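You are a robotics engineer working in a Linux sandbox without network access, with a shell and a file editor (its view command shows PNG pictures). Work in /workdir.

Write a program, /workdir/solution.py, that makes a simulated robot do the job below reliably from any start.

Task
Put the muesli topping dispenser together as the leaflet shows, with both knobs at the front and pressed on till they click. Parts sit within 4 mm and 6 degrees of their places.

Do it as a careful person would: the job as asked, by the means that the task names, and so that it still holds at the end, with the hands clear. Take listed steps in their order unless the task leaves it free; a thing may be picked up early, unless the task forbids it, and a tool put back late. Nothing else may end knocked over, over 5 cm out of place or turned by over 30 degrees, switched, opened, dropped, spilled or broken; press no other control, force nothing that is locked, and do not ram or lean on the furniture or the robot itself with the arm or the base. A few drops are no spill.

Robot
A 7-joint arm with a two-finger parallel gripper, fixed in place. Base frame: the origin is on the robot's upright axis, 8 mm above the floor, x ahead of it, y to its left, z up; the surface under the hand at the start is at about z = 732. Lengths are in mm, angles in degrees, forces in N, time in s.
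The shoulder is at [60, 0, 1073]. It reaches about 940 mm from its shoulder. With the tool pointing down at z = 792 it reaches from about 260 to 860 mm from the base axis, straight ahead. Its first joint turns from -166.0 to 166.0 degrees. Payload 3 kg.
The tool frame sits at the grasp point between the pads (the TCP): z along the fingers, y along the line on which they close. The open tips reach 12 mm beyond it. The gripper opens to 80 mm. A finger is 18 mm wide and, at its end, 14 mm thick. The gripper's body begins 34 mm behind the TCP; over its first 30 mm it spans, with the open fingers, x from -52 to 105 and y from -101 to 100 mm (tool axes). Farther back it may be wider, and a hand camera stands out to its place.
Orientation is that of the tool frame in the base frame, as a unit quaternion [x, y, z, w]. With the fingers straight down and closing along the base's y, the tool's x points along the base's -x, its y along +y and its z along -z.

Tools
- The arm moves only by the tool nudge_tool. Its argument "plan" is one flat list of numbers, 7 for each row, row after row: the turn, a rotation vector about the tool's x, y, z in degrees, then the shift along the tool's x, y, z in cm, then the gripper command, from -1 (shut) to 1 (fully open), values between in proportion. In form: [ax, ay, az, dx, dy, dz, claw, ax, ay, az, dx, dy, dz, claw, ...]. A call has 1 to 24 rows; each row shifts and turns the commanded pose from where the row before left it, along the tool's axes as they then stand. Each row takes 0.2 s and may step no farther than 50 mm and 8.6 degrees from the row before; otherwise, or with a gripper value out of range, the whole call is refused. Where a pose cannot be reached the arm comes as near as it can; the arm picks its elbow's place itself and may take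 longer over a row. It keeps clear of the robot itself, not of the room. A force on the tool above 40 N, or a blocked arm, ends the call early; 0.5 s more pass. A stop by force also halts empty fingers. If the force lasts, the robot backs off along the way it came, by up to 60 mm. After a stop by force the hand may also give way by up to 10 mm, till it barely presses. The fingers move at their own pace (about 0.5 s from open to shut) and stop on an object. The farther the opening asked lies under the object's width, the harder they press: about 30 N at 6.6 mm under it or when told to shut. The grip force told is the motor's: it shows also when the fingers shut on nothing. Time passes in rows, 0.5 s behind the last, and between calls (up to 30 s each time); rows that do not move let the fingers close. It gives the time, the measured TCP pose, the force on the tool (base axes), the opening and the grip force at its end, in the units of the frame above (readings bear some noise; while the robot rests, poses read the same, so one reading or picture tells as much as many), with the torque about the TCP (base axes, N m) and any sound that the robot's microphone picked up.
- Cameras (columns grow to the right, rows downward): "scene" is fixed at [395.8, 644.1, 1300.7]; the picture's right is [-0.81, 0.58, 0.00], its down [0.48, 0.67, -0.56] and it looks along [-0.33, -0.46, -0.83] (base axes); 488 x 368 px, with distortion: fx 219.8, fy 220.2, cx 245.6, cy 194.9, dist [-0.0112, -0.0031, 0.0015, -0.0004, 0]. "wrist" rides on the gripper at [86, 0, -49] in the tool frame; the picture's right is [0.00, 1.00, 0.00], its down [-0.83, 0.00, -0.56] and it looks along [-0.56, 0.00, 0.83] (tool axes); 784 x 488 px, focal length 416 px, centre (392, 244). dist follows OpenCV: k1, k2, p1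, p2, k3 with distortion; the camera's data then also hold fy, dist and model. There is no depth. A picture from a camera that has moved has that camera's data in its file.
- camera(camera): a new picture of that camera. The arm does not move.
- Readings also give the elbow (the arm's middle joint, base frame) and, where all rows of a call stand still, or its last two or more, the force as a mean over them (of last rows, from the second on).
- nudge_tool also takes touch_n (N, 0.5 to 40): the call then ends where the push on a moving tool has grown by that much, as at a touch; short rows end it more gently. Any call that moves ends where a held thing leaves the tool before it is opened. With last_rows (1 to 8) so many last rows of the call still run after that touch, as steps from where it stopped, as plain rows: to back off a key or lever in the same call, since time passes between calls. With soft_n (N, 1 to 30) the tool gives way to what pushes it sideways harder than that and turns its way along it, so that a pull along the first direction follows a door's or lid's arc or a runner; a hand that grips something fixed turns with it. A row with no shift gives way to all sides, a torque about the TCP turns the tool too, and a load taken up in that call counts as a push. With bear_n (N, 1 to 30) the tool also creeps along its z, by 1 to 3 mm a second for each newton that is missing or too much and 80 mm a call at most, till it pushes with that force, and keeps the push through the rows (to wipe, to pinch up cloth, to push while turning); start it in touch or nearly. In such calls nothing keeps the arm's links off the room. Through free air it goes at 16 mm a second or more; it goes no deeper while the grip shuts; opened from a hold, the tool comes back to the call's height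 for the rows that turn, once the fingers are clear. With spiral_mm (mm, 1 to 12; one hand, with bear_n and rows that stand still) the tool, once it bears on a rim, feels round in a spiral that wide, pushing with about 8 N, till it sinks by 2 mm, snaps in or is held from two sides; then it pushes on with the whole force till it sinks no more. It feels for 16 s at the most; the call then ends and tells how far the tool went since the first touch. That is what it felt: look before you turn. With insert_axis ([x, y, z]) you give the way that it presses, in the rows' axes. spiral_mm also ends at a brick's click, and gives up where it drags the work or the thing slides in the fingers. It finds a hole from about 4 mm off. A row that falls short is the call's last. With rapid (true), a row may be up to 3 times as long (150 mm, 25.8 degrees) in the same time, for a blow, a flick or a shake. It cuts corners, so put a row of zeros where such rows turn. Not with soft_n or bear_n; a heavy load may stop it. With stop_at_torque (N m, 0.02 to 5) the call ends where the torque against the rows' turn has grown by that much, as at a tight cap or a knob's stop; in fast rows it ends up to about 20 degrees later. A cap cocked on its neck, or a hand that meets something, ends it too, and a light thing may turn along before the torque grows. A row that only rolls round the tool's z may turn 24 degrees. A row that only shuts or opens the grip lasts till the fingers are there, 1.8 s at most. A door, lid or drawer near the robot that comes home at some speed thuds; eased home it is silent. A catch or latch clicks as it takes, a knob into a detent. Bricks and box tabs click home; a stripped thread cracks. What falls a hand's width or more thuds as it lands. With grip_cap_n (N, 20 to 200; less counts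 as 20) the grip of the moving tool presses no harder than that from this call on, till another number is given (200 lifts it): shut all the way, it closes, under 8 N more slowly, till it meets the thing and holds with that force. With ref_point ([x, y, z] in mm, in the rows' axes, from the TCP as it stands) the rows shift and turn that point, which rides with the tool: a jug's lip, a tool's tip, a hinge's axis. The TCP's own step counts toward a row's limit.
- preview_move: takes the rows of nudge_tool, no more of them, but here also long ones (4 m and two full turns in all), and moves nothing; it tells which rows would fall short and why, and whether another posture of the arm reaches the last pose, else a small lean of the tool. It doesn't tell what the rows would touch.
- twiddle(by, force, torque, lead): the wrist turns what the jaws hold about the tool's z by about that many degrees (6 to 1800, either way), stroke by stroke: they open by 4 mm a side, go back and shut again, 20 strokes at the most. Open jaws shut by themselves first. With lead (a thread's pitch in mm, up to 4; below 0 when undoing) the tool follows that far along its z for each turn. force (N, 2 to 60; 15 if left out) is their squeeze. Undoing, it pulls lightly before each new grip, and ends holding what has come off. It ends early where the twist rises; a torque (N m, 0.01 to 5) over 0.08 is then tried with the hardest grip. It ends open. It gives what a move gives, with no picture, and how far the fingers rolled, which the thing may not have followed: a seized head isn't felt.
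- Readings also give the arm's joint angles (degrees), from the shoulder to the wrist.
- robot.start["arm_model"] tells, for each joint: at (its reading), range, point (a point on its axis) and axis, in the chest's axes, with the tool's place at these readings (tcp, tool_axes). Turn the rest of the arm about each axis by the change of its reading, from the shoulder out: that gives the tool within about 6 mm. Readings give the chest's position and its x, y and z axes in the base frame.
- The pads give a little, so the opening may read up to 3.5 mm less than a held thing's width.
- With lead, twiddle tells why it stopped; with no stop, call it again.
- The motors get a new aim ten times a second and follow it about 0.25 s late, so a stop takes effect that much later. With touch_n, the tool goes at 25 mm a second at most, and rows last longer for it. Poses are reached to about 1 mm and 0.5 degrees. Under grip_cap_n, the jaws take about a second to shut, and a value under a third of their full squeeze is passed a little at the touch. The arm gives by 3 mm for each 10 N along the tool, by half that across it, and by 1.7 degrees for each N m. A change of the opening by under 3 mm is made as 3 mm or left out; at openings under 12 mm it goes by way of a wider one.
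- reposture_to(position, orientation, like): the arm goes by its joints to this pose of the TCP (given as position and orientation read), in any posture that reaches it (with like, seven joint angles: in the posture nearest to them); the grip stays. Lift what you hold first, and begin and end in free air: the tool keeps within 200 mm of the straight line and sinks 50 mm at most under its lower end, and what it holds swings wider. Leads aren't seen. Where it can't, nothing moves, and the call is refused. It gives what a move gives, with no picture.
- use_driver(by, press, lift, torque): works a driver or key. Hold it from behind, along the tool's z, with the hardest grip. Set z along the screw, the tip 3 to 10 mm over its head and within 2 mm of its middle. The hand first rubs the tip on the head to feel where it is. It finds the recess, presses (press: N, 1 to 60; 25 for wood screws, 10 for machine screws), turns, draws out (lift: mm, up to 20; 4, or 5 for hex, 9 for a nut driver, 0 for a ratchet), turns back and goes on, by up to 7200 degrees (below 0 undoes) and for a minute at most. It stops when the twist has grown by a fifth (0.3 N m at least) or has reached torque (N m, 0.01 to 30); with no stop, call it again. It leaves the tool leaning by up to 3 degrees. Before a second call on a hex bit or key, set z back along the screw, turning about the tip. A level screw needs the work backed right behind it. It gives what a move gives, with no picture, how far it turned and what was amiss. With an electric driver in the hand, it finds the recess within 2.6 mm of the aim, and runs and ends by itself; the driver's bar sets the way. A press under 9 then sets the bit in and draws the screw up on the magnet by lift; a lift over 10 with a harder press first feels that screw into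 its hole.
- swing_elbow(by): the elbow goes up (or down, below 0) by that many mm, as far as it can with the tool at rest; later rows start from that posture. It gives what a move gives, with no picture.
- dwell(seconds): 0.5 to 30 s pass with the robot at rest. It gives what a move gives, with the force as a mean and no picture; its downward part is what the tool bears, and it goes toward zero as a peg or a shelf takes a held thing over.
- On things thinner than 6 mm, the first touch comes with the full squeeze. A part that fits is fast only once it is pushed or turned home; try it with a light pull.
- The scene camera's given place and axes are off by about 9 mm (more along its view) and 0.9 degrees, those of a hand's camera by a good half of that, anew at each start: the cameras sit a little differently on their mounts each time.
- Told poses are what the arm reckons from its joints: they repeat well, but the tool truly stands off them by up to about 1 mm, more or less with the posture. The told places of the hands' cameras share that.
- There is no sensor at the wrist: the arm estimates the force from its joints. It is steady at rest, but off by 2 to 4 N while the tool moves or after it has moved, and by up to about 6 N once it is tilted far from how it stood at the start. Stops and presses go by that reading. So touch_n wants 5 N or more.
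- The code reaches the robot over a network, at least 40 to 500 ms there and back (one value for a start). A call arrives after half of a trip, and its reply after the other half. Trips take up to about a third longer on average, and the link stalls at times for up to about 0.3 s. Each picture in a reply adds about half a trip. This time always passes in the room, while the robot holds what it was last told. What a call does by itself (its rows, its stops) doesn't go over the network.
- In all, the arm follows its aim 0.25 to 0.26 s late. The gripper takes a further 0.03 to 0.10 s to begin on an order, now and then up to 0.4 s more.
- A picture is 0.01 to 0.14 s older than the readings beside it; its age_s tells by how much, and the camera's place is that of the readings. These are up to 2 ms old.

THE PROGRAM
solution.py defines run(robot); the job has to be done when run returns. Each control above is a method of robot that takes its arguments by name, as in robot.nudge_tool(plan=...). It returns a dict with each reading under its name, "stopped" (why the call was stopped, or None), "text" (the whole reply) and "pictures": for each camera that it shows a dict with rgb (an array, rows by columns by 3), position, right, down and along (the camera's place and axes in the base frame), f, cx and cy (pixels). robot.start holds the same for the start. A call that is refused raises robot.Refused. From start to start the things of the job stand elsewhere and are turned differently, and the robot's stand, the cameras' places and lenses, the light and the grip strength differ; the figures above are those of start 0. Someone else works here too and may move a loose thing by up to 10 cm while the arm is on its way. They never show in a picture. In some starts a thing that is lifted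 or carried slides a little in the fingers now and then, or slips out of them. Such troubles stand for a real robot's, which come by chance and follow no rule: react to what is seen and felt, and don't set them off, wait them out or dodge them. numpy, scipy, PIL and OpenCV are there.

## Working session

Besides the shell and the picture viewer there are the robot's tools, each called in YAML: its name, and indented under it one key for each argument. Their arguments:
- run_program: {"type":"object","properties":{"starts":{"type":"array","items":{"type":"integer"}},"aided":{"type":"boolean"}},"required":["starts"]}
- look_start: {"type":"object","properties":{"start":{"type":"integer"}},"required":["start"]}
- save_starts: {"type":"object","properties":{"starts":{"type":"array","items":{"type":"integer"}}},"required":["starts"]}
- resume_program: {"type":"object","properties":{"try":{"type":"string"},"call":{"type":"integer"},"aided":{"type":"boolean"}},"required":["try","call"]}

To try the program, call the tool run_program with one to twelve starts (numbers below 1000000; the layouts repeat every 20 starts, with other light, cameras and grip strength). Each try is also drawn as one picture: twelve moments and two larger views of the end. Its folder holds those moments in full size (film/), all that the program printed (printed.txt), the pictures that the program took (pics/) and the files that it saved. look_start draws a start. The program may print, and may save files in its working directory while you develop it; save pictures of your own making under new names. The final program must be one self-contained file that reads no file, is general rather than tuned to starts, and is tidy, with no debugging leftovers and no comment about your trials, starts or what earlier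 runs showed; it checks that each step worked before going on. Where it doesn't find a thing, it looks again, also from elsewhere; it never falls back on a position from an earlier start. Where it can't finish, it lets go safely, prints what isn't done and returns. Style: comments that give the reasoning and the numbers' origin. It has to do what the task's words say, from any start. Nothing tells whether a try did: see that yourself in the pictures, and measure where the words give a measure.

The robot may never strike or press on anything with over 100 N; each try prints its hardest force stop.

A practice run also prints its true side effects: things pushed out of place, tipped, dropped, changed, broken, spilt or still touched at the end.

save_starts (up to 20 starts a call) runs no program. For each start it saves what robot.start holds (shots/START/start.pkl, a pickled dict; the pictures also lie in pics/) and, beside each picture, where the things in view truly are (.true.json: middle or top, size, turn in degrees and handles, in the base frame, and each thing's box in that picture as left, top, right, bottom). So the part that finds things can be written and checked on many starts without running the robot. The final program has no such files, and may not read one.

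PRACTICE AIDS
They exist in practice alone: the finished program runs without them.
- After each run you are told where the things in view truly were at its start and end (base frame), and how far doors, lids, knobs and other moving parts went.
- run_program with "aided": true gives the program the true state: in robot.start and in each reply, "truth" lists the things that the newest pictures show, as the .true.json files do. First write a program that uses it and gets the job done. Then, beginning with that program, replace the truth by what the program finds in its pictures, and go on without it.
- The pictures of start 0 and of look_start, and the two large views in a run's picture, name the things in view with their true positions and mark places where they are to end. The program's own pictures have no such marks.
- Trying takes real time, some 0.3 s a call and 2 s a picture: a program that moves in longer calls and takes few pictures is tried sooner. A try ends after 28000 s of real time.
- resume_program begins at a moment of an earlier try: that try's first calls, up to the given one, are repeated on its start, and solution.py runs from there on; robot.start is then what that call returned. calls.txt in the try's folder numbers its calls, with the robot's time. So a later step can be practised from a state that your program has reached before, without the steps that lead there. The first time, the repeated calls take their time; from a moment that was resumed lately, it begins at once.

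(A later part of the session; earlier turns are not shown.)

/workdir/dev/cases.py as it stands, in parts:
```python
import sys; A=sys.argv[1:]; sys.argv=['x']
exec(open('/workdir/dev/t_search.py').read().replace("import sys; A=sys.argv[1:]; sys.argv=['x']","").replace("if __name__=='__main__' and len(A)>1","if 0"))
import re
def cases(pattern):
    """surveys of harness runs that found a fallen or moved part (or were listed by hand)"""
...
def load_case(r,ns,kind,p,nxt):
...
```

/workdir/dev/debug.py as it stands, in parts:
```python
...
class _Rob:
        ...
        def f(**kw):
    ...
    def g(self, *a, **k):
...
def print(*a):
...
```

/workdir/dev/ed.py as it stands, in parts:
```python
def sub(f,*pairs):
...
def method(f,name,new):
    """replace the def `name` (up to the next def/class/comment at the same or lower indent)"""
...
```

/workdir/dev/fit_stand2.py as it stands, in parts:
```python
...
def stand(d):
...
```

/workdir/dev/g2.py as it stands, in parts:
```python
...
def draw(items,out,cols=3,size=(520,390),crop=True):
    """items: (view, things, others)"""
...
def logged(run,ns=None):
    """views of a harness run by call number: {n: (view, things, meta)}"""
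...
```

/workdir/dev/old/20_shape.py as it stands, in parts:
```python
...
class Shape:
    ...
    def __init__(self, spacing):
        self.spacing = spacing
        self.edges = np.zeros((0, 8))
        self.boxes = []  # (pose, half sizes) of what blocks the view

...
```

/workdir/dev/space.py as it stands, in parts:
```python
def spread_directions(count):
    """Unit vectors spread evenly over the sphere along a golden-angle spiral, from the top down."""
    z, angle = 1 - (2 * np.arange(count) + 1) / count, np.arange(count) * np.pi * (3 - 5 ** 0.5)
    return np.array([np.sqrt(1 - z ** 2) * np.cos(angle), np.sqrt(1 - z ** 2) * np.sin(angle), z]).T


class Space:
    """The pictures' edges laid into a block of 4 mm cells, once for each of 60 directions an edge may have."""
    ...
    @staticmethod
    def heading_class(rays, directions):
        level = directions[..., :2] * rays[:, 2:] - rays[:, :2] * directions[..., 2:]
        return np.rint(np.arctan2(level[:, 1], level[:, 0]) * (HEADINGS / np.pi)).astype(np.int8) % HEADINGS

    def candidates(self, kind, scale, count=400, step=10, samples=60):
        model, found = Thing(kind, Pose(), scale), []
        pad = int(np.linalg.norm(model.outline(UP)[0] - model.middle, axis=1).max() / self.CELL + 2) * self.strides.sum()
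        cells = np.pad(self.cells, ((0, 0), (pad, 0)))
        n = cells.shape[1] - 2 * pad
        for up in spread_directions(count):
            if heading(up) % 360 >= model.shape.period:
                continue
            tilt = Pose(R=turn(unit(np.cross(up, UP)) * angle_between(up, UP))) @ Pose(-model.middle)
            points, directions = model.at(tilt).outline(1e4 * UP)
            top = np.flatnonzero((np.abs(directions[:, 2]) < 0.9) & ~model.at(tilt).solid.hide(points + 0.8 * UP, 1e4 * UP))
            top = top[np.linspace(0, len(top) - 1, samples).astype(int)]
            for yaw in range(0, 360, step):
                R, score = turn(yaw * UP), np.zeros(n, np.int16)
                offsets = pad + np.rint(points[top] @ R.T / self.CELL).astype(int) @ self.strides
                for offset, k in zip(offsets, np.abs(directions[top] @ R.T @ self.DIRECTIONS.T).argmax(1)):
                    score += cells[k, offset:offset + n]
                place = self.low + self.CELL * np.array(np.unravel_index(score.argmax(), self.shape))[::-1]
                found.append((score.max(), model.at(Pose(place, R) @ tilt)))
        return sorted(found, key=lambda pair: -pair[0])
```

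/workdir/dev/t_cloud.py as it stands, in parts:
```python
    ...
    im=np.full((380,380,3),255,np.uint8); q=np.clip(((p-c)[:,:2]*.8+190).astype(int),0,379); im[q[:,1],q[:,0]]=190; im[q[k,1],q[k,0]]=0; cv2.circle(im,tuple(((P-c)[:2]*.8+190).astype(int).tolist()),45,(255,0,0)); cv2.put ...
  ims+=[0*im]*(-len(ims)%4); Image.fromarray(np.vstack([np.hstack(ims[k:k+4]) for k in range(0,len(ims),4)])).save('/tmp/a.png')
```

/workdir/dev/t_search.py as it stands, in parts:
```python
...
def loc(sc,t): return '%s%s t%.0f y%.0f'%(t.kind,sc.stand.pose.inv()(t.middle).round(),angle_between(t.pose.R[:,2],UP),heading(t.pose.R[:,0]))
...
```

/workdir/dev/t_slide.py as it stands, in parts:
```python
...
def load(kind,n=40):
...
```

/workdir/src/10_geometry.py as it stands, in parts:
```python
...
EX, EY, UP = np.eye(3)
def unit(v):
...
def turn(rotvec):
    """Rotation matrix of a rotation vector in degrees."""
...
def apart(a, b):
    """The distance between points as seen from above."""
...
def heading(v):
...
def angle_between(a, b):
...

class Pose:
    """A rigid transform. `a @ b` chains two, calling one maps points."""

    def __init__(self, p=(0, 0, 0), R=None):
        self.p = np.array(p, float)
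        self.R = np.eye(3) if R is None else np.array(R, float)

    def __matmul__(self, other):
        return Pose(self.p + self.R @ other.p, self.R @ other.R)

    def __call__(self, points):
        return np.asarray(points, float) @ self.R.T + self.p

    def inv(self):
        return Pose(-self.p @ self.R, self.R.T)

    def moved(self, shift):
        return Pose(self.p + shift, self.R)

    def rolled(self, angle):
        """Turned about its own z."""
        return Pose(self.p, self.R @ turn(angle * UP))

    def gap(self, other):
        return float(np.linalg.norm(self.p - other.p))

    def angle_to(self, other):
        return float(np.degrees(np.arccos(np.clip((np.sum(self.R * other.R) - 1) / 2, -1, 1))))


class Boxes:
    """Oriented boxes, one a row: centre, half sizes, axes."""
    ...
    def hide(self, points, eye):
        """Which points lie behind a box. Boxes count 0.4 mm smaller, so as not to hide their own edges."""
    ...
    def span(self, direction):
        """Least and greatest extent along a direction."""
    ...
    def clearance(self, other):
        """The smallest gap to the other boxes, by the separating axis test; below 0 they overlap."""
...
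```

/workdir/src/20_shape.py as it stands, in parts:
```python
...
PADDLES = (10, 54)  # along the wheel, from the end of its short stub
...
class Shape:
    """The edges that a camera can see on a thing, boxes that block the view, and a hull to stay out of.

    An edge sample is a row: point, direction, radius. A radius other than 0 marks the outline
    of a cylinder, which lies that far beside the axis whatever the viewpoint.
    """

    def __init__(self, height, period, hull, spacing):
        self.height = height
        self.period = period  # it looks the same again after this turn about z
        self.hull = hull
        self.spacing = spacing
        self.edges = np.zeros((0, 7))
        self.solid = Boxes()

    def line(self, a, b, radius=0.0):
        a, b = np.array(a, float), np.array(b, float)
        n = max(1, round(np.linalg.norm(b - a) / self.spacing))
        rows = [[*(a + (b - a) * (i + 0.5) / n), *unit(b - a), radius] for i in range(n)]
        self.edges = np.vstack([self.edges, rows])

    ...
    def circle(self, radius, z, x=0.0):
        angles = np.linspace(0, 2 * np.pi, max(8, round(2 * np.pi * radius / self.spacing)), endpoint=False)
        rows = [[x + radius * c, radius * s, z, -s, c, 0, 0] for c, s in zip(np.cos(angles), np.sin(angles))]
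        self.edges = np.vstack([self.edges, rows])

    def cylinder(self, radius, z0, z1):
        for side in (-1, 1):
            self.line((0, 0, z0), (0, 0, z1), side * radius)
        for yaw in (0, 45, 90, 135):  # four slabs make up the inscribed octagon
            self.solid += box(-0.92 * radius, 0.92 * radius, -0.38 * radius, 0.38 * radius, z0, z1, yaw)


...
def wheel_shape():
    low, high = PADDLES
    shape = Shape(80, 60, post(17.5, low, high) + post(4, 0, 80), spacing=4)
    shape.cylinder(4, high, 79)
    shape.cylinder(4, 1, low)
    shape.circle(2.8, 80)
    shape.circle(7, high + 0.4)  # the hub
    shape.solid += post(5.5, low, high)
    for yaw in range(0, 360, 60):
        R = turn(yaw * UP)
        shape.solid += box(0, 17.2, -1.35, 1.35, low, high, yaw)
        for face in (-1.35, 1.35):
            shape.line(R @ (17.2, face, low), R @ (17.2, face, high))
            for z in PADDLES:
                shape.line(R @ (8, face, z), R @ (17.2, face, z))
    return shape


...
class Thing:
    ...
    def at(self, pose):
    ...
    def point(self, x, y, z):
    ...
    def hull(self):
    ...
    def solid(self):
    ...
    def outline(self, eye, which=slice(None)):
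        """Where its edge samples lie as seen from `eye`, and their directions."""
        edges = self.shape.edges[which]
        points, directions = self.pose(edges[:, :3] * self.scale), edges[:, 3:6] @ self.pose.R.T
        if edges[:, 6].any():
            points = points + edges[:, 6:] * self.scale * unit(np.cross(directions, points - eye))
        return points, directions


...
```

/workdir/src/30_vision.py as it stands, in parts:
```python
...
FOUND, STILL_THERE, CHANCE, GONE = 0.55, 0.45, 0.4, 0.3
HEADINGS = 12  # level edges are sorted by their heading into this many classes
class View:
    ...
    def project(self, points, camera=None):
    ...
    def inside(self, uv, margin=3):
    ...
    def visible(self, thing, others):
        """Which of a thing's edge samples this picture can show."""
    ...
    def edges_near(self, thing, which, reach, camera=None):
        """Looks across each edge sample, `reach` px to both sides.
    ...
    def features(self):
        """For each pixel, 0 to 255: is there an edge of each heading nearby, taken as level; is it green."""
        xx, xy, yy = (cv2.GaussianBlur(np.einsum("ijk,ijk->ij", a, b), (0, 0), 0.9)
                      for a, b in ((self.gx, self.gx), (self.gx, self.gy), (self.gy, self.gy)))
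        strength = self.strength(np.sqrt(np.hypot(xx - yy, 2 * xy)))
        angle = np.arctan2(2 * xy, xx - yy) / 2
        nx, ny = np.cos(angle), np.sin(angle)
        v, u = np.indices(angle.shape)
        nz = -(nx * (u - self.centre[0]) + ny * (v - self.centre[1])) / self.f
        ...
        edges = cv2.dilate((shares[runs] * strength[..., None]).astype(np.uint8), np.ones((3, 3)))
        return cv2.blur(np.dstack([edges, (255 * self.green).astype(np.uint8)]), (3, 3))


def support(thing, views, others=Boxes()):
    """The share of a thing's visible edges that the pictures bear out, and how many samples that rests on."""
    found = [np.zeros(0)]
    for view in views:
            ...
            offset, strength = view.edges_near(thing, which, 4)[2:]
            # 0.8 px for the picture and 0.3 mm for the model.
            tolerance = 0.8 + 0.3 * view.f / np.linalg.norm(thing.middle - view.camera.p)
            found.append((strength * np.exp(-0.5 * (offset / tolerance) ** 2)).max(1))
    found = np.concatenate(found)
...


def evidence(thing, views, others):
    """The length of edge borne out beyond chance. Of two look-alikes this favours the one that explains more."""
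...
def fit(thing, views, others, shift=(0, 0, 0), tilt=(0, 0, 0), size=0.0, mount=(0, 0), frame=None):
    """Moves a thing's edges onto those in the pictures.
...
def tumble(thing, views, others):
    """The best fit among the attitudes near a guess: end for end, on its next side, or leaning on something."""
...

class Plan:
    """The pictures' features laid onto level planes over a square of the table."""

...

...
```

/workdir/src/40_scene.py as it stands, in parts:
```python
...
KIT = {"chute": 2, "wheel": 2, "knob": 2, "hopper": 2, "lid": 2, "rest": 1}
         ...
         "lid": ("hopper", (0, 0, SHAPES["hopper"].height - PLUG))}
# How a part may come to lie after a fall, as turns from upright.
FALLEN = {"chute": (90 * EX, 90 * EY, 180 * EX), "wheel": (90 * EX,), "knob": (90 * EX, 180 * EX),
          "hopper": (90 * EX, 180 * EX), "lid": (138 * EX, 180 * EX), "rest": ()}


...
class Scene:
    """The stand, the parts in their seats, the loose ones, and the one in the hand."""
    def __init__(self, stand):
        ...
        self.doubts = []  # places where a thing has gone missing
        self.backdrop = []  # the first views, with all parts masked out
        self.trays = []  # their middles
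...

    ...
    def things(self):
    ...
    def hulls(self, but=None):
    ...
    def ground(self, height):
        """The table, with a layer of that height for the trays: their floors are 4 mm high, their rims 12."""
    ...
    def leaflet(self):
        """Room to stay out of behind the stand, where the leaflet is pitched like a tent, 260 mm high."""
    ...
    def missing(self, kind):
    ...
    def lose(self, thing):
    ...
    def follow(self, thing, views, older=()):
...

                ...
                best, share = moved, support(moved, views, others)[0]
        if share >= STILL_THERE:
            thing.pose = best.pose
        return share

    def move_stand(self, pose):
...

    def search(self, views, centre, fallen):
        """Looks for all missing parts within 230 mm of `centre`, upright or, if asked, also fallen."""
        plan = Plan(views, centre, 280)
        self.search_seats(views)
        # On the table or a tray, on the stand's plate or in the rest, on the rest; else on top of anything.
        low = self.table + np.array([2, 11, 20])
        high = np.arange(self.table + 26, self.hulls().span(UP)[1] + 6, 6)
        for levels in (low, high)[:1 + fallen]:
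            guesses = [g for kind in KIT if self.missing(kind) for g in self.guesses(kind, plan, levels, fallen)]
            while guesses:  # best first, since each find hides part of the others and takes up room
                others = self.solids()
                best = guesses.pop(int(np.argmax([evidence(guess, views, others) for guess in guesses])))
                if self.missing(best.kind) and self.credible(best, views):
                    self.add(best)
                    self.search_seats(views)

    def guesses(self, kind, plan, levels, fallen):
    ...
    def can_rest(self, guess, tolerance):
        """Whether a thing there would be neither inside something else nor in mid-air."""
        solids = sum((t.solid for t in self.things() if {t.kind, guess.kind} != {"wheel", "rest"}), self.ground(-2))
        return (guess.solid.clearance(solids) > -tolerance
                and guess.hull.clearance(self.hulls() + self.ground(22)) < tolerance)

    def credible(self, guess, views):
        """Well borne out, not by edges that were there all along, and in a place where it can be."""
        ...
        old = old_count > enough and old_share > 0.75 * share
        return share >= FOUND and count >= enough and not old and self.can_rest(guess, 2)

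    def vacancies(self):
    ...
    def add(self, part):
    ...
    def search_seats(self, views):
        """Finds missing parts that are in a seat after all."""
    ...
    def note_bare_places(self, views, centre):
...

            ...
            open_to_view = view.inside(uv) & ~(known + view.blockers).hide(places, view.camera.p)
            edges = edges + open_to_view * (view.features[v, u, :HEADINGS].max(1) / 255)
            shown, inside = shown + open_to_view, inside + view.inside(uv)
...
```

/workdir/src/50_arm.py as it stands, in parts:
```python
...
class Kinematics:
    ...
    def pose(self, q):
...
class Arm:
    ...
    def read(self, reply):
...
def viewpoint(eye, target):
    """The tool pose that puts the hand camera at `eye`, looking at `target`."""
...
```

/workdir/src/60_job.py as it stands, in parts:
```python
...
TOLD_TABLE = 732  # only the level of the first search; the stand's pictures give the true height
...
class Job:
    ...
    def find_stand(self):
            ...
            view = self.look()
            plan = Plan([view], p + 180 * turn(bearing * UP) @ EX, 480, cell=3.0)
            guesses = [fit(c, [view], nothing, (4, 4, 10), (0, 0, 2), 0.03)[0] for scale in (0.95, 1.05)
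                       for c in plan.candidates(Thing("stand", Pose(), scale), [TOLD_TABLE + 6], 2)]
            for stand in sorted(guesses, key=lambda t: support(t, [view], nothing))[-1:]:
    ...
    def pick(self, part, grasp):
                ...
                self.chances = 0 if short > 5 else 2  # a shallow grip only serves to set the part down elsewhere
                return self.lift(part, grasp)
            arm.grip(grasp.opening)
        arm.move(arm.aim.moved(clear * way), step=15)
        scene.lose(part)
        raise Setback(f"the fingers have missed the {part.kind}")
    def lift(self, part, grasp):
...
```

```bash
cd /workdir && cp -r src dev/old/src_039 && python3 - <<'E'
import sys,re; sys.path.insert(0,'/workdir/dev')
from ed import *
s=open('/workdir/src/30_vision.py').read(); i=s.index('class Plan:')
s=s[:i]+'''def heading_class(rays, directions):
    """The class of the level edges that look the same, along these rays, as edges with these directions."""
    level = directions[..., :2] * rays[:, 2:] - rays[:, :2] * directions[..., 2:]
    return np.rint(np.arctan2(level[:, 1], level[:, 0]) * (HEADINGS / np.pi)).astype(np.int8) % HEADINGS


class Space:
    """The pictures' features laid into a block of cells: a layer for each direction of an edge, and one for green.

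    Only what is truly in a cell shows there in all pictures. A thing's match at all places at once
    is then a sum of shifted layers, which is quick enough to try every attitude.
    """

    CELL = 4.0
    DIRECTIONS = spread_directions(120)[:60]

    def __init__(self, views, centre, reach, bottom, top, known=()):
        self.views, self.corner = views, np.array([centre[0] - reach, centre[1] - reach, bottom])
        self.shape = (np.array([top - bottom, 2 * reach, 2 * reach]) // self.CELL).astype(int)
        self.strides = np.array([1, self.shape[2], self.shape[2] ** 2])
        self.places = (self.corner + self.CELL * np.indices(self.shape)[::-1].reshape(3, -1).T).astype(np.float32)
        self.layers = np.zeros((len(self.DIRECTIONS) + 1, len(self.places)), np.int16)
        for view in views:
            uv = view.project(self.places)
            shown = view.inside(uv)
            pixels = np.rint(uv[shown]).astype(int) @ (1, view.size[0])
            rays, novel = self.places[shown] - view.camera.p.astype(np.float32), view.novel_edges(known).ravel()
            for layer, direction in zip(self.layers, self.DIRECTIONS.astype(np.float32)):
                layer[shown] += novel[pixels * HEADINGS + heading_class(rays, direction)]
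            self.layers[-1][shown] += (200 * view.green.ravel()[pixels]).astype(np.int16)

    def template(self, model):
        """60 of the edge samples that show from above."""
        eye = 1e4 * UP
        points, directions = model.outline(eye)
        shown = np.flatnonzero((np.abs(directions[:, 2]) < 0.9) & ~model.solid.hide(points + 0.8 * UP, eye))
        shown = shown[np.linspace(0, len(shown) - 1, 60).astype(int)]
        return points[shown], directions[shown]

    def match(self, points, layers):
        """For each cell, the sum of the layers at these points around it."""
        n = len(self.places)
        score = np.zeros(n, np.int16)
        for shift, layer in zip(np.rint(points / self.CELL).astype(int) @ self.strides, layers):
            score[max(0, -shift):n - max(0, shift)] += self.layers[layer, max(0, shift):n - max(0, -shift)]
        return score

    def candidates(self, kind, scale, fallen=False):
        """Things of that kind, upright or in any attitude, the likeliest first."""
        model, poses = Thing(kind, Pose(), scale), []
        best, best_pose = np.zeros((2, len(self.places)), np.int16)
        period = model.shape.period
        step = 3 if kind in ("stand", "rest") else 10  # degrees; half a step moves the outer edges by a cell
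        leans = [unit(np.cross(up, UP)) * angle_between(up, UP)  # 400 of these are 10 degrees apart
                 for up in spread_directions(400) if fallen and heading(up) % 360 < period]
        for lean in (0 * UP, *leans):
            tilted = model.at(Pose(R=turn(lean)) @ Pose(-model.middle))
            points, directions = self.template(tilted)
            green = [tilted.point(0, 0, z) for z in (PADDLES[0] + 6, PADDLES[1] - 6) if kind == "wheel"]
            for yaw in range(0, 360 if lean.any() else period, step):
                turned = Pose().rolled(yaw)
                layers = np.abs(turned(directions) @ self.DIRECTIONS.T).argmax(1)
                score = self.match(turned([*points, *green]), [*layers, *[-1] * len(green)])
                best_pose[score > best] = len(poses)
                np.maximum(best, score, out=best)
                poses.append(turned @ tilted.pose)
        peaks = np.flatnonzero((best == maximum_filter(best.reshape(self.shape), 5).ravel()) & (best > 0))
        for cell in peaks[np.argsort(-best[peaks])[:300]]:
            yield model.at(poses[best_pose[cell]].moved(self.places[cell]))


'''
open('/workdir/src/30_vision.py','w').write(s)
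sub('30','''        """For each pixel, 0 to 255: is there an edge of each heading nearby, taken as level; is it green."""''',
'''        """For each pixel and class of headings, 0 to 255: is there such an edge nearby, taken as level."""''',
'''        return cv2.blur(np.dstack([edges, (255 * self.green).astype(np.uint8)]), (3, 3))
''','''        return cv2.blur(edges, (3, 3))

    def novel_edges(self, known):
        """The features against their surroundings, so that print and grain count for nothing, less known things."""
        edges = cv2.blur(cv2.dilate(self.features, np.ones((3, 3))), (5, 5))
        old, solids = np.zeros_like(edges), sum((thing.solid for thing in known), Boxes())
        for thing in known:
            points, directions = thing.outline(self.camera.p, self.visible(thing, solids))
            u, v = np.rint(self.project(points)).astype(int).T
            old[v, u, heading_class(points - self.camera.p, directions)] = 1
        return (edges.astype(np.int16) - cv2.blur(edges, (31, 31))) // 3 * (cv2.dilate(old, np.ones((11, 11))) == 0)
''')
sub('10','''class Pose:''','''def spread_directions(count):
    """Unit vectors spread evenly over the sphere along a golden-angle spiral, from the top down."""
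    z, angle = 1 - (2 * np.arange(count) + 1) / count, np.arange(count) * np.pi * (3 - 5 ** 0.5)
    return np.array([np.sqrt(1 - z ** 2) * np.cos(angle), np.sqrt(1 - z ** 2) * np.sin(angle), z]).T


class Pose:''')
method('40','search','''
    def search(self, views, centre, fallen):
        """Looks for all missing parts within 230 mm of `centre`, upright or, if asked, also fallen."""
        self.search_seats(views)
        kinds = list(filter(self.missing, KIT))
        if not kinds:
            return
        space = Space(views, centre, 260, self.table, self.hulls().span(UP)[1] + 110, self.things())
        guesses = [guess for kind in kinds for guess in self.guesses(kind, space, fallen)]
        while guesses:  # best first, since each find hides part of the others and takes up room
            others = self.solids()
            best = guesses.pop(int(np.argmax([evidence(guess, views, others) for guess in guesses])))
            if self.missing(best.kind) and self.credible(best, views):
                self.add(best)
                self.search_seats(views)
''')
method('40','guesses','''
    def guesses(self, kind, space, fallen):
        """The five best fits that are at different places."""
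        views, others, guesses = space.views, self.solids(), []
        tilt = (5, 5, 5) if fallen else (0, 0, {"wheel": 20, "knob": 0}.get(kind, 4))
        candidates = (c for c in space.candidates(kind, self.stand.scale, fallen) if self.can_rest(c, 8))
        fits = [fit(c, views, others, (3, 3, 4), tilt)[0] for c in itertools.islice(candidates, 30)]
        for guess in sorted(fits, key=lambda guess: -evidence(guess, views, others)):
            if len(guesses) < 5 and all(np.linalg.norm(guess.middle - g.middle) > 20 for g in guesses):
                guesses.append(guess)
        return guesses + [tumble(guess, views, others) for guess in guesses[:3] if fallen]
''')
sub('40','''# How a part may come to lie after a fall, as turns from upright.
FALLEN = {"chute": (90 * EX, 90 * EY, 180 * EX), "wheel": (90 * EX,), "knob": (90 * EX, 180 * EX),
          "hopper": (90 * EX, 180 * EX), "lid": (138 * EX, 180 * EX), "rest": ()}
''','','view.features[v, u, :HEADINGS].max(1)','view.features[v, u].max(1)')
sub('60','''            plan = Plan([view], p + 180 * turn(bearing * UP) @ EX, 480, cell=3.0)
''','''            space = Space([view], p + 180 * turn(bearing * UP) @ EX, 480, TOLD_TABLE, TOLD_TABLE + 100)
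''','''                       for c in plan.candidates(Thing("stand", Pose(), scale), [TOLD_TABLE + 6], 2)]''',
'''                       for c in itertools.islice(space.candidates("stand", scale), 3)]''')
E
cat > dev/t_space.py <<'E'
exec(open('/workdir/dev/cases.py').read())
C=[('039_start3',[62,66,70],'chute',np.array([-46,-5,100.]),None)]+list(cases('0[34]*'))+list(cases('027*'))
for i in range(int(A[0]),len(C),2) if len(A)==1 else map(int,A):
    cs=C[i]; sc,V,c,P,true=load_case(*cs); t0=time.time(); before=sc.things(); sc.search(V,c,True); new=[t for t in sc.things() if t not in before]
    b=min([t for t in new if t.kind==cs[2]],key=lambda t:np.linalg.norm(t.middle-P),default=None)
    ok=b and np.linalg.norm(b.middle-P)<2.5 and (not true or angle_between(true.pose.R[:,2],b.pose.R[:,2])<5)
    print(f'{i}:ok({time.time()-t0:.0f})' if ok and len(new)==1 else f'\n{i} {cs[0]} {cs[1]} {cs[2]} {P} '+str([(loc(sc,t),'%.2f'%support(t,V,sc.solids(but=t))[0]) for t in new])+'\n',end=' ',flush=True)
E
export OMP_NUM_THREADS=1; (timeout 575 python3 dev/t_space.py 0 > /tmp/o1 2>&1 & timeout 575 python3 dev/t_space.py 1 > /tmp/o2 2>&1; wait); cat /tmp/o1; echo; cat /tmp/o2
```

```text
0:ok(31) 2:ok(18) 4:ok(17) 6:ok(32) 8:ok(12) 10:ok(33) 12:ok(33) 14:ok(33) 16:ok(18) 18:ok(18) 20:ok(12) 22:ok(12) 24:ok(18) 26:ok(13) 28:ok(13) 30:ok(24) 32:ok(31) 34:ok(19) 36:ok(25) 38:ok(24) 40:ok(23) 42:ok(33) 44:ok(21) 46:ok(17) 48:ok(22) 50:ok(12) 

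1 032_start11 [156, 160, 164] wheel [546.25 448.64 798.49] []
 3:ok(12) 5:ok(31) 7:ok(12) 9:ok(12) 11:ok(29) 
13 038_start2 [137, 141, 145] chute [401.06 719.46 780.94] []
 
15 039_start13 [144, 148, 154] wheel [ 471.27 -258.61  770.05] [('wheel[270. -25.  37.] t91 y-4', '0.69'), ('wheel[384. -27.  22.] t93 y-83', '0.69')]
 17:ok(17) 19:ok(18) 
21 039_start13 [438, 442, 446] wheel [ 465.4  -439.77  770.8 ] []
 23:ok(33) 25:ok(12) 
27 039_start2 [276, 280, 284] wheel [571.51 316.57 765.78] [('wheel[265. -82.  20.] t91 y143', '0.63')]
 29:ok(13) 31:ok(31) 33:ok(34) 
35 039_start7 [182, 186, 190] lid [735.04 266.76 755.16] []
 
37 039_start7 [275, 279, 283] wheel [733.33 140.71 749.82] [('wheel[325.  56.  19.] t93 y24', '0.59'), ('lid[264. 134.  26.] t17 y-151', '0.63')]
 39:ok(19) 41:ok(18) 
43 027_start1 [396, 400, 404] lid [591.65 285.01 755.58] [('lid[-54.   8. 252.] t0 y-47', '0.89')]
 45:ok(18) 47:ok(17) 49:ok(21) 
```

```bash
cd /workdir && cat > /tmp/t.py <<'E'
exec(open('/workdir/dev/t_space.py').read().split('for i in range')[0])
items=[]
for i in map(int,A):
    cs=C[i]; sc,V,c,P,true=load_case(*cs); o=sc.solids()
    print(i,cs[2],{k:sc.missing(k) for k in KIT if sc.missing(k)},'off centre %.0f'%apart(P,c),true and (loc(sc,true),np.round(support(true,V,o),2),round(evidence(true,V,o)),sc.credible(true,V)))
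    space = Space(V, c, 260, sc.table, sc.hulls().span(UP)[1] + 110, sc.things())
    G=sorted(sc.guesses(cs[2],space,True),key=lambda g:-evidence(g,V,o))
    for g in G[:3]: print('   ',loc(sc,g),'%.2f/%d'%support(g,V,o),round(evidence(g,V,o)),sc.credible(g,V),sc.can_rest(g,2))
    items+=[(V[0],[G[0]],o),(V[1],[G[0]],o),(V[1],[true or G[0]],o)]
draw(items,'/tmp/a.png',6,(260,220))
E
OMP_NUM_THREADS=1 python3 /tmp/t.py 1 13 21 27 35 43
```

```text
1 wheel {'wheel': 1} off centre 9 ('wheel[271.  -5.  50.] t0 y-1', array([  0.67, 425.  ]), 456, True)
    wheel[332.   2.  11.] t92 y-130 0.51/193 85 False False
    wheel[397. 138.   2.] t99 y55 0.37/383 -40 False False
    wheel[336.  -1.  18.] t85 y-120 0.33/258 -68 False False
13 chute {'chute': 1} off centre 207 ('chute[-108.  133.   35.] t180 y-92', array([  0.52, 341.  ]), 211, False)
    chute[-108.  133.   35.] t180 y-92 0.52/341 210 False True
    chute[-108.  133.   35.] t180 y-92 0.52/341 210 False True
    chute[ 66. -39.  35.] t70 y-147 0.38/279 -26 False False
21 wheel {'wheel': 1} off centre 5 ('wheel[452. -16.  38.] t0 y11', array([  0.68, 458.  ]), 518, True)
    wheel[205. -38.  33.] t147 y-37 0.31/123 -43 False True
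    wheel[685.  54.  45.] t150 y51 0.29/302 -128 False True
    wheel[205. -47.  34.] t153 y-30 0.09/139 -174 False True
27 wheel {'wheel': 1} off centre 4 ('wheel[264. -97.  19.] t92 y-38', array([  0.6, 442. ]), 358, True)
    wheel[265. -82.  20.] t91 y143 0.63/413 375 True True
    wheel[264. -97.  20.] t92 y-41 0.60/440 360 True True
    wheel[-26. -42. 119.] t153 y143 0.35/167 -35 False True
35 lid {'lid': 1} off centre 153 ('lid[220. 127.  24.] t136 y-58', array([  0.56, 316.  ]), 154, True)
    lid[354. 114.  20.] t1 y-90 0.53/300 114 False True
    lid[354. 114.  20.] t1 y-90 0.53/300 114 False True
    lid[ 44. -19.  54.] t116 y-148 0.51/221 71 False False
43 lid {'lid': 1} off centre 176 ('lid[212.  75.  20.] t0 y50', array([  0.67, 404.  ]), 326, True)
    lid[213.  75.  19.] t1 y-130 0.69/402 355 True True
    lid[213.  75.  20.] t0 y-130 0.68/402 337 True True
    lid[109. 290.  48.] t101 y140 0.67/174 141 True True
```

View /tmp/a.png

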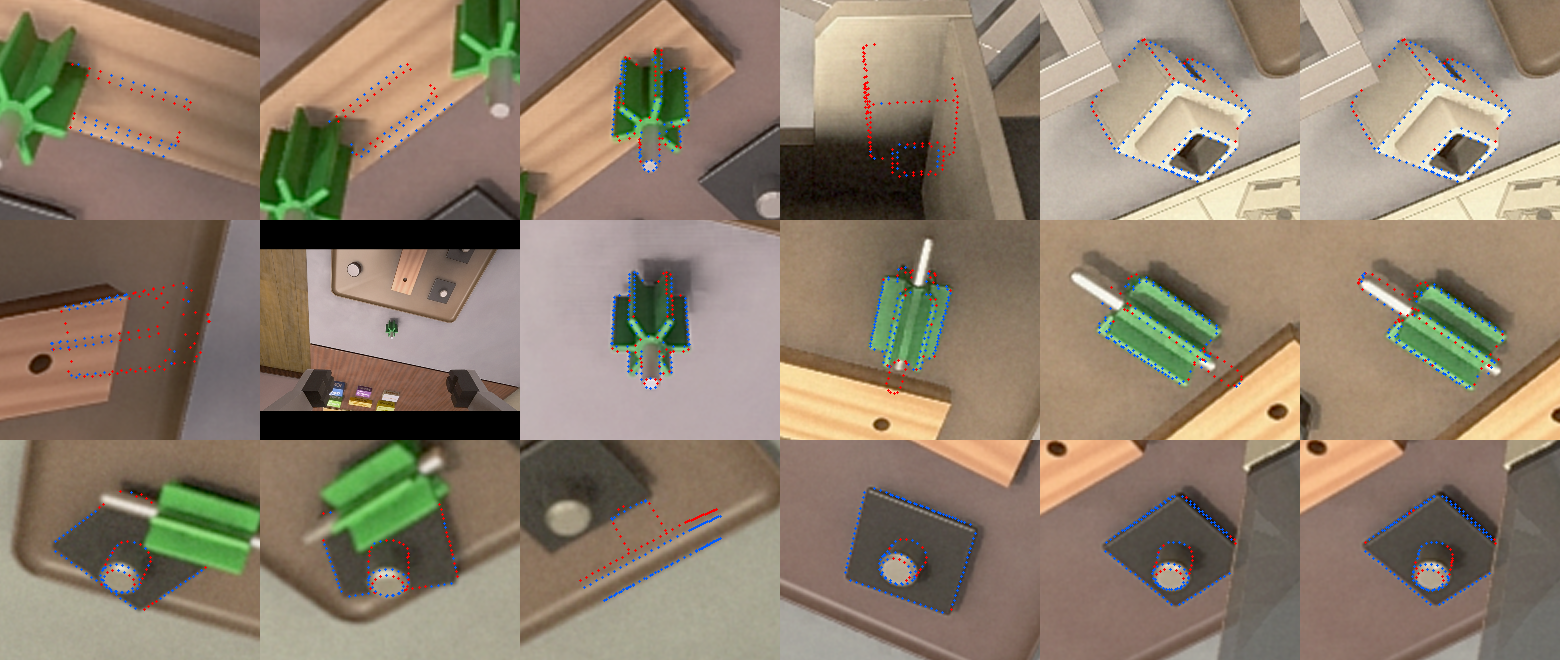

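```bash
cd /workdir && cat > /tmp/t.py <<'E'
exec(open('/workdir/dev/t_space.py').read().split('for i in range')[0])
cs=C[21]; sc,V,c,P,true=load_case(*cs); o=sc.solids()
space = Space(V, c, 260, sc.table, sc.hulls().span(UP)[1] + 110, sc.things())
for g in itertools.islice(space.candidates('wheel',sc.stand.scale,True),4): print(loc(sc,g),sc.can_rest(g,8))
def sup(thing,views,others,k):
    found=[]
    for view in views:
        which = view.visible(thing, others)
        offset, strength = view.edges_near(thing, which, 4)[2:]
        tolerance = 0.8 + (0.3+k*(np.abs(thing.shape.edges[which,6:])==4)) * view.f / np.linalg.norm(thing.middle - view.camera.p)
        found.append((strength * np.exp(-0.5 * (offset / tolerance) ** 2)).max(1))
    found=np.concatenate(found); return (found-.4).sum()*4
def glint(t,V):
    r=[]
    for v in V:
        ax=np.array([t.point(0,0,z) for z in (68,71,74,77)]); side=unit(np.cross(t.pose.R[:,2],ax[0]-v.camera.p))
        c=[cv2.remap(v.colour,v.project(ax+s*side)[None].astype(np.float32),None,1)[0] for s in (-8,-1.5,0,1.5,8)]
        r.append(np.max([np.minimum(np.linalg.norm(m-c[0],axis=1),np.linalg.norm(m-c[4],axis=1)).mean() for m in c[1:4]]))
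    return np.mean(r)
for i,cs in enumerate(C):
    if cs[2]=='wheel':
        sc,V,c,P,t=load_case(*cs); o=sc.solids()
        if not t: continue
        body=Pose(t.shape.hull.centres[0]*t.scale); fl=fit(t.at(t.pose@body@Pose(R=turn(180*EX))@body.inv()),V,o,[1.5]*3,[2]*3)[0]
        print(i,loc(sc,t),[round(sup(t,V,o,k)-sup(fl,V,o,k)) for k in (0,1,2)],'%.2f %.2f'%(glint(t,V),glint(fl,V)))
E
OMP_NUM_THREADS=1 python3 /tmp/t.py
```

```text
wheel[452.  -7.  24.] t158 y12 False
wheel[421. -17.  76.] t165 y12 False
wheel[ 685. -108.  112.] t173 y136 False
wheel[ 708. -142.   28.] t158 y162 True
1 wheel[271.  -5.  50.] t0 y-1 [55, 64, 66] 0.40 0.34
2 wheel[217. -74.  25.] t82 y-58 [64, 81, 87] 0.98 0.07
4 wheel[-248. -134.   46.] t0 y-2 [62, 66, 65] 0.43 0.48
15 wheel[270. -25.  37.] t91 y-96 [126, 115, 110] 0.44 0.32
16 wheel[385. -26.  21.] t93 y-83 [144, 141, 138] 0.25 0.22
17 wheel[386. -43.  18.] t93 y-20 [122, 117, 110] 0.37 0.11
18 wheel[432.  -8.  15.] t90 y138 [78, 90, 94] 0.57 0.05
19 wheel[272.  -9.  34.] t91 y-3 [52, 43, 38] 0.87 0.14
21 wheel[452. -16.  38.] t0 y11 [64, 65, 66] 0.39 0.37
24 wheel[262. -87.  26.] t80 y-43 [25, 43, 53] 1.09 0.16
27 wheel[264. -97.  19.] t92 y-38 [11, 33, 44] 1.25 0.09
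34 wheel[328.  76.  23.] t90 y30 [74, 83, 88] 1.12 0.08
37 wheel[325.  56.  19.] t93 y29 [58, 77, 87] 1.02 0.13
39 wheel[-489.  -18.   17.] t89 y126 [103, 108, 111] 0.16 0.03
41 wheel[355.  66.  21.] t90 y144 [68, 88, 93] 0.53 0.04
45 wheel[  48. -171.   15.] t91 y-100 [126, 145, 150] 0.68 0.02
46 wheel[328. -27.  48.] t0 y28 [49, 56, 59] 0.40 0.38
47 wheel[346.  39.  21.] t92 y146 [138, 144, 145] 0.94 0.06
```

```bash
cd /workdir && python3 - <<'E'
import sys,re; sys.path.insert(0,'/workdir/dev')
from ed import *
method('30','template','')
method('30','match','''
    def match(self, model):
        """For each cell: how well 60 of the model's edge samples are borne out, with its middle shifted there."""
        points, directions = model.outline(self.eye)
        shown = np.flatnonzero((np.abs(directions @ unit(self.eye)) < 0.95) & ~model.solid.hide(points, self.eye))
        shown = shown[np.linspace(0, len(shown) - 1, 60).astype(int)]
        samples = list(zip(points[shown], np.abs(directions[shown] @ self.DIRECTIONS.T).argmax(1)))
        if model.kind == "wheel":
            samples += [(model.point(0, 0, z), -1) for z in np.linspace(PADDLES[0] + 6, PADDLES[1] - 6, 3)]
        n = len(self.places)
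        score = np.zeros(n, np.int16)
        first = int(max(0, -model.solid.span(UP)[0] - 4) / self.CELL) * self.strides[2]  # not under the table
        for point, layer in samples:
            shift = int(np.rint(point / self.CELL) @ self.strides)
            start, end = max(first, -shift), n - max(0, shift)
            score[start:end] += self.layers[layer, start + shift:end + shift]
        return score
''')
sub('30','''        for lean in (0 * UP, *leans):
            tilted = model.at(Pose(R=turn(lean)) @ Pose(-model.middle))
            points, directions = self.template(tilted)
            green = [tilted.point(0, 0, z) for z in (PADDLES[0] + 6, PADDLES[1] - 6) if kind == "wheel"]
            for yaw in range(0, 360 if lean.any() else period, step):
                turned = Pose().rolled(yaw)
                layers = np.abs(turned(directions) @ self.DIRECTIONS.T).argmax(1)
                score = self.match(turned([*points, *green]), [*layers, *[-1] * len(green)])
                best_pose[score > best] = len(poses)
                np.maximum(best, score, out=best)
                poses.append(turned @ tilted.pose)
''','''        poses = [Pose(R=turn(yaw * UP) @ turn(lean)) @ Pose(-model.middle)
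                 for lean in (0 * UP, *leans) for yaw in range(0, 360 if lean.any() else period, step)]
        for index, pose in enumerate(poses):
            score = self.match(model.at(pose))
            best_pose[score > best] = index
            np.maximum(best, score, out=best)
''','''        model, poses = Thing(kind, Pose(), scale), []
''','''        model = Thing(kind, Pose(), scale)
''','''        self.layers = np.zeros(''','''        self.eye = np.mean([view.camera.p for view in views], axis=0) - (*centre[:2], bottom)  # from the centre
        self.layers = np.zeros(''',
'''            # 0.8 px for the picture and 0.3 mm for the model.
            tolerance = 0.8 + 0.3 * view.f / np.linalg.norm(thing.middle - view.camera.p)
''','''            tolerance = 0.8 + thing.shape.edges[which, 7:] * view.f / np.linalg.norm(thing.middle - view.camera.p)
''')
sub('20','''    An edge sample is a row: point, direction, radius. A radius other than 0 marks the outline
    of a cylinder, which lies that far beside the axis whatever the viewpoint.''','''    An edge sample is a row: point, direction, radius, tolerance. A radius other than 0 marks the
    outline of a cylinder, which lies that far beside the axis whatever the viewpoint.''','np.zeros((0, 7))','np.zeros((0, 8))',
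'def line(self, a, b, radius=0.0):','def line(self, a, b, radius=0.0, tolerance=0.3):','*unit(b - a), radius]','*unit(b - a), radius, tolerance]',
'-s, c, 0, 0]','-s, c, 0, 0, 0.3]','def cylinder(self, radius, z0, z1):','def cylinder(self, radius, z0, z1, tolerance=0.3):','(0, 0, z1), side * radius)','(0, 0, z1), side * radius, tolerance)',
'''    shape.cylinder(4, high, 79)
    shape.cylinder(4, 1, low)
''','''    for ends in ((1, low), (high, 79)):  # the shaft is shiny: often only its highlight shows
        shape.cylinder(4, *ends, tolerance=1.8)
''','points + edges[:, 6:] * self.scale','points + edges[:, 6:7] * self.scale')
sub('40','''        guesses = [guess for kind in kinds for guess in self.guesses(kind, space, fallen)]
''','''        guesses = sum((self.guesses(kind, space, leaning) for kind in kinds for leaning in {False, fallen}), [])
''','''self.ground(-2))
        return (guess.solid.clearance(solids) > -tolerance''','''self.ground(-2))
        return (guess.solid.clearance(solids + self.leaflet()) > -tolerance''',
'guess.middle - g.middle) > 20','guess.middle - g.middle) > 12',
'''        return share >= FOUND and count >= enough and not old and self.can_rest(guess, 2)
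''','''        refuted = sum(t.kind == guess.kind and t.pose.gap(guess.pose) < 5 for t in self.refuted) >= 2
        return share >= FOUND and count >= enough and not old and not refuted and self.can_rest(guess, 2)
''','''        self.backdrop = []''','''        self.refuted = []  # things that were not there when the hand came for them
        self.backdrop = []''')
sub('60','''>= STILL_THERE:
                scene.lose(part)
''','''>= STILL_THERE:
                scene.lose(part)
                scene.refuted.append(part)
''','''                return self.lift(part, grasp)
            arm.grip''','''                return self.lift(part, grasp)
            if arm.width < 3:
                scene.refuted.append(part)
            arm.grip''')
E
export OMP_NUM_THREADS=1; (timeout 575 python3 dev/t_space.py 1 21 27 0 4 46 30 36 3 > /tmp/o1 2>&1 & 
cat > dev/t_first.py <<'E'
"""regression of the first searches: stand in the far view, parts on the trays"""
exec(open('/workdir/dev/cases.py').read()); TOLD_TABLE=732
for d in sorted(sum((glob.glob(f'/workdir/runs/{a}') for a in A),[])):
    r=d.split('/')[-1]; m=json.load(open(d+'/meta.json')); i=[k for k,x in enumerate(m) if 'things' in x][0]; t0=time.time()
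    L=list(logged(r,[x['n'] for x in [m[i-4]]+m[i:i+6]]).values()); st=L[1][1][0]; view=L[0][0]; nothing=Boxes()
    space = Space([view], view.tool.p - 180 * view.tool.R[:,0], 480, TOLD_TABLE, TOLD_TABLE + 100)
    G=[fit(c, [view], nothing, (4, 4, 10), (0, 0, 2), 0.03)[0] for scale in (0.95, 1.05) for c in itertools.islice(space.candidates("stand", scale), 3)]
    S=[support(g,[view])[0] for g in G]; b=G[int(np.argmax(S))]; sc=Scene(st); low=[]
    for k,side in enumerate((1,-1)):
        V=[v for v,_,_ in L[1+3*k:4+3*k]]; n=len(sc.loose); sc.search(V,st.pose((300*side,0,30)),False); low+=[support(t,V,sc.solids(but=t))[0] for t in sc.loose[n:]]
    old=[Thing(k,Pose(p,R),s) for k,p,R,s in m[i+6]['things'][1:]]
    E=[(round(min([np.linalg.norm(t.middle-o.middle) for t in sc.loose if t.kind==o.kind],default=999),1),o.kind) for o in old]
    print(r[4:],'stand %.2f x%d d%.0f a%.0f'%(max(S),sum(s>.62 for s in S),b.pose.gap(st.pose),b.pose.angle_to(st.pose)),len(sc.loose),'%s %s'%max(E),'%.2f %.0fs'%(min(low),time.time()-t0),end='; ',flush=True)
E
timeout 575 python3 dev/t_first.py '03[2-9]*' > /tmp/o2 2>&1; wait); cat /tmp/o1; echo; cat /tmp/o2
```

```text
1:ok(19) 21:ok(19) 27:ok(20) 0:ok(34) 4:ok(20) 46:ok(19) 30:ok(25) 36:ok(25) 3:ok(15) 
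start11 stand 0.86 x2 d9 a0 11 0.1 rest 0.69 19s; start15 stand 0.90 x1 d10 a0 11 0.1 lid 0.71 19s; start33 stand 0.82 x1 d2 a0 11 0.6 lid 0.66 19s; start6 stand 0.88 x1 d3 a0 11 0.6 lid 0.63 19s; start7 stand 0.80 x2 d31 a1 11 1.2 lid 0.59 20s; start8 stand 0.85 x1 d9 a0 11 0.1 rest 0.70 20s; Traceback (most recent call last):
  File "/workdir/dev/t_first.py", line 4, in <module>
    r=d.split('/')[-1]; m=json.load(open(d+'/meta.json')); i=[k for k,x in enumerate(m) if 'things' in x][0]; t0=time.time()
                                    ~~~~^^^^^^^^^^^^^^^^
FileNotFoundError: [Errno 2] No such file or directory: '/workdir/runs/033_start7/meta.json'
```

```bash
cd /workdir && python3 - <<'E'
import sys,re; sys.path.insert(0,'/workdir/dev')
from ed import *
sub('40','''                guesses.append(guess)
''','''                guesses.append(fit(guess, views, others, (1, 1, 2), np.divide(tilt, 2))[0])
''')
sub('/workdir/dev/t_first.py',"glob.glob(f'/workdir/runs/{a}')","[f[:-10] for f in glob.glob(f'/workdir/runs/{a}/meta.json')]")
E
grep -h "found loose lid" runs/032_start7/log.txt | head -2; export OMP_NUM_THREADS=1; (timeout 575 python3 dev/t_first.py '03[7-9]*' 032_start7 > /tmp/o2 2>&1 & timeout 575 python3 dev/t_first.py '027*' '021*' '018*'> /tmp/o1 2>&1; wait); cat /tmp/o1; echo; cat /tmp/o2
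```

```text
 30   found loose lid@[332.7  79.3  20.8] t0 y30 0.69/424 err [-0.8  0.3  0.5]
 30   found loose lid@[232.8  87.3  19.3] t0 y30 0.70/410 err [ 0.   1.3 -1. ]
start0 stand 0.90 x1 d5 a0 11 2.4 lid 0.66 22s; start34 stand 0.86 x2 d15 a0 11 0.8 lid 0.64 20s; start4 stand 0.78 x2 d20 a1 11 0.4 knob 0.62 20s; start1 stand 0.89 x3 d19 a1 11 1.0 lid 0.67 21s; start10 stand 0.89 x3 d2 a1 11 0.8 lid 0.65 20s; start3 stand 0.90 x1 d13 a0 11 0.6 knob 0.63 20s; start33 stand 0.82 x1 d1 a0 11 0.4 lid 0.65 20s; start5 stand 0.86 x2 d13 a0 11 1.1 lid 0.62 21s; start8 stand 0.85 x1 d9 a0 11 0.9 lid 0.68 22s; start0 stand 0.90 x2 d12 a0 11 0.6 lid 0.66 22s; start1 stand 0.89 x3 d19 a1 11 0.4 lid 0.66 21s; start3 stand 0.90 x1 d13 a0 11 0.9 knob 0.63 20s; start33 stand 0.82 x1 d2 a0 11 0.6 lid 0.66 21s; start5 stand 0.86 x2 d13 a0 11 0.7 lid 0.64 21s; 
start7 stand 0.80 x2 d31 a1 11 1.3 lid 0.59 22s; start11 stand 0.86 x2 d9 a1 11 0.1 lid 0.69 21s; start12 stand 0.91 x2 d7 a1 11 0.7 lid 0.69 20s; start13 stand 0.87 x1 d1 a0 11 0.5 lid 0.65 20s; start14 stand 0.83 x2 d15 a0 11 0.6 lid 0.68 20s; start15 stand 0.90 x1 d10 a0 11 0.5 lid 0.71 20s; start16 stand 0.84 x2 d15 a1 11 0.5 lid 0.66 20s; start9 stand 0.82 x2 d14 a0 11 0.1 wheel 0.57 21s; start15 stand 0.90 x1 d10 a0 11 0.2 lid 0.73 21s; start17 stand 0.87 x1 d2 a0 11 0.2 lid 0.66 22s; start18 stand 0.86 x3 d7 a0 11 0.9 lid 0.65 20s; start19 stand 0.85 x1 d8 a0 11 0.1 lid 0.58 20s; start2 stand 0.82 x2 d14 a1 11 0.2 lid 0.68 22s; start13 stand 0.87 x1 d2 a0 11 0.1 lid 0.67 20s; start2 stand 0.81 x2 d14 a1 11 0.3 lid 0.68 21s; start3 stand 0.90 x1 d13 a0 11 0.2 knob 0.65 21s; start7 stand 0.80 x2 d31 a1 11 0.2 lid 0.60 20s; 
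```

```bash
cd /workdir && cat > /tmp/t.py <<'E'
exec(open('/workdir/dev/cases.py').read())
items=[]
for r,kind in (('032_start7','lid'),('038_start19','lid'),('037_start9','wheel'),('018_start4','knob')):
    m=json.load(open(f'runs/{r}/meta.json')); i=[k for k,x in enumerate(m) if 'things' in x][0]
    L=list(logged(r,[x['n'] for x in m[i:i+3]]).values()); st=L[0][1][0]; sc=Scene(st); V=[v for v,_,_ in L]; sc.search(V,st.pose((300,0,30)),False)
    T=[t for t in sc.loose if t.kind==kind]; t=min(T,key=lambda t:support(t,V,sc.solids(but=t))[0]); o=sc.solids(but=t)
    print(r,kind,[round(v.grain,4) for v in V],[round(support(u,V,sc.solids(but=u))[0],2) for u in T],'z %.1f'%(t.pose.p[2]-sc.table))
    R=[]
    for dz in np.arange(-4,4.1,1):
        u=fit(t.at(t.pose.moved(dz*UP)),V,o,(1,1,0),(0,0,2 if kind!='knob' else 0))[0]; R.append(support(u,V,o)[0])
    print(np.round(R,2)); items+=[(v,[t],o) for v in V]
draw(items,'/tmp/a.png',6,(260,240))
E
OMP_NUM_THREADS=1 python3 /tmp/t.py
```

```text
032_start7 lid [0.0096, 0.0111, 0.0085] [0.71, 0.7] z 3.5
[0.61 0.64 0.67 0.69 0.7  0.69 0.67 0.64 0.62]
038_start19 lid [0.0086, 0.0109, 0.0091] [0.68, 0.68] z 4.8
[0.57 0.61 0.64 0.66 0.68 0.67 0.65 0.62 0.58]
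037_start9 wheel [0.0085, 0.0097, 0.0088] [0.62, 0.57] z 10.0
[0.52 0.54 0.56 0.57 0.57 0.56 0.53 0.52 0.49]
018_start4 knob [0.0044, 0.0056, 0.0046] [0.83, 0.79] z 4.6
[0.63 0.68 0.73 0.78 0.79 0.77 0.75 0.69 0.63]
```

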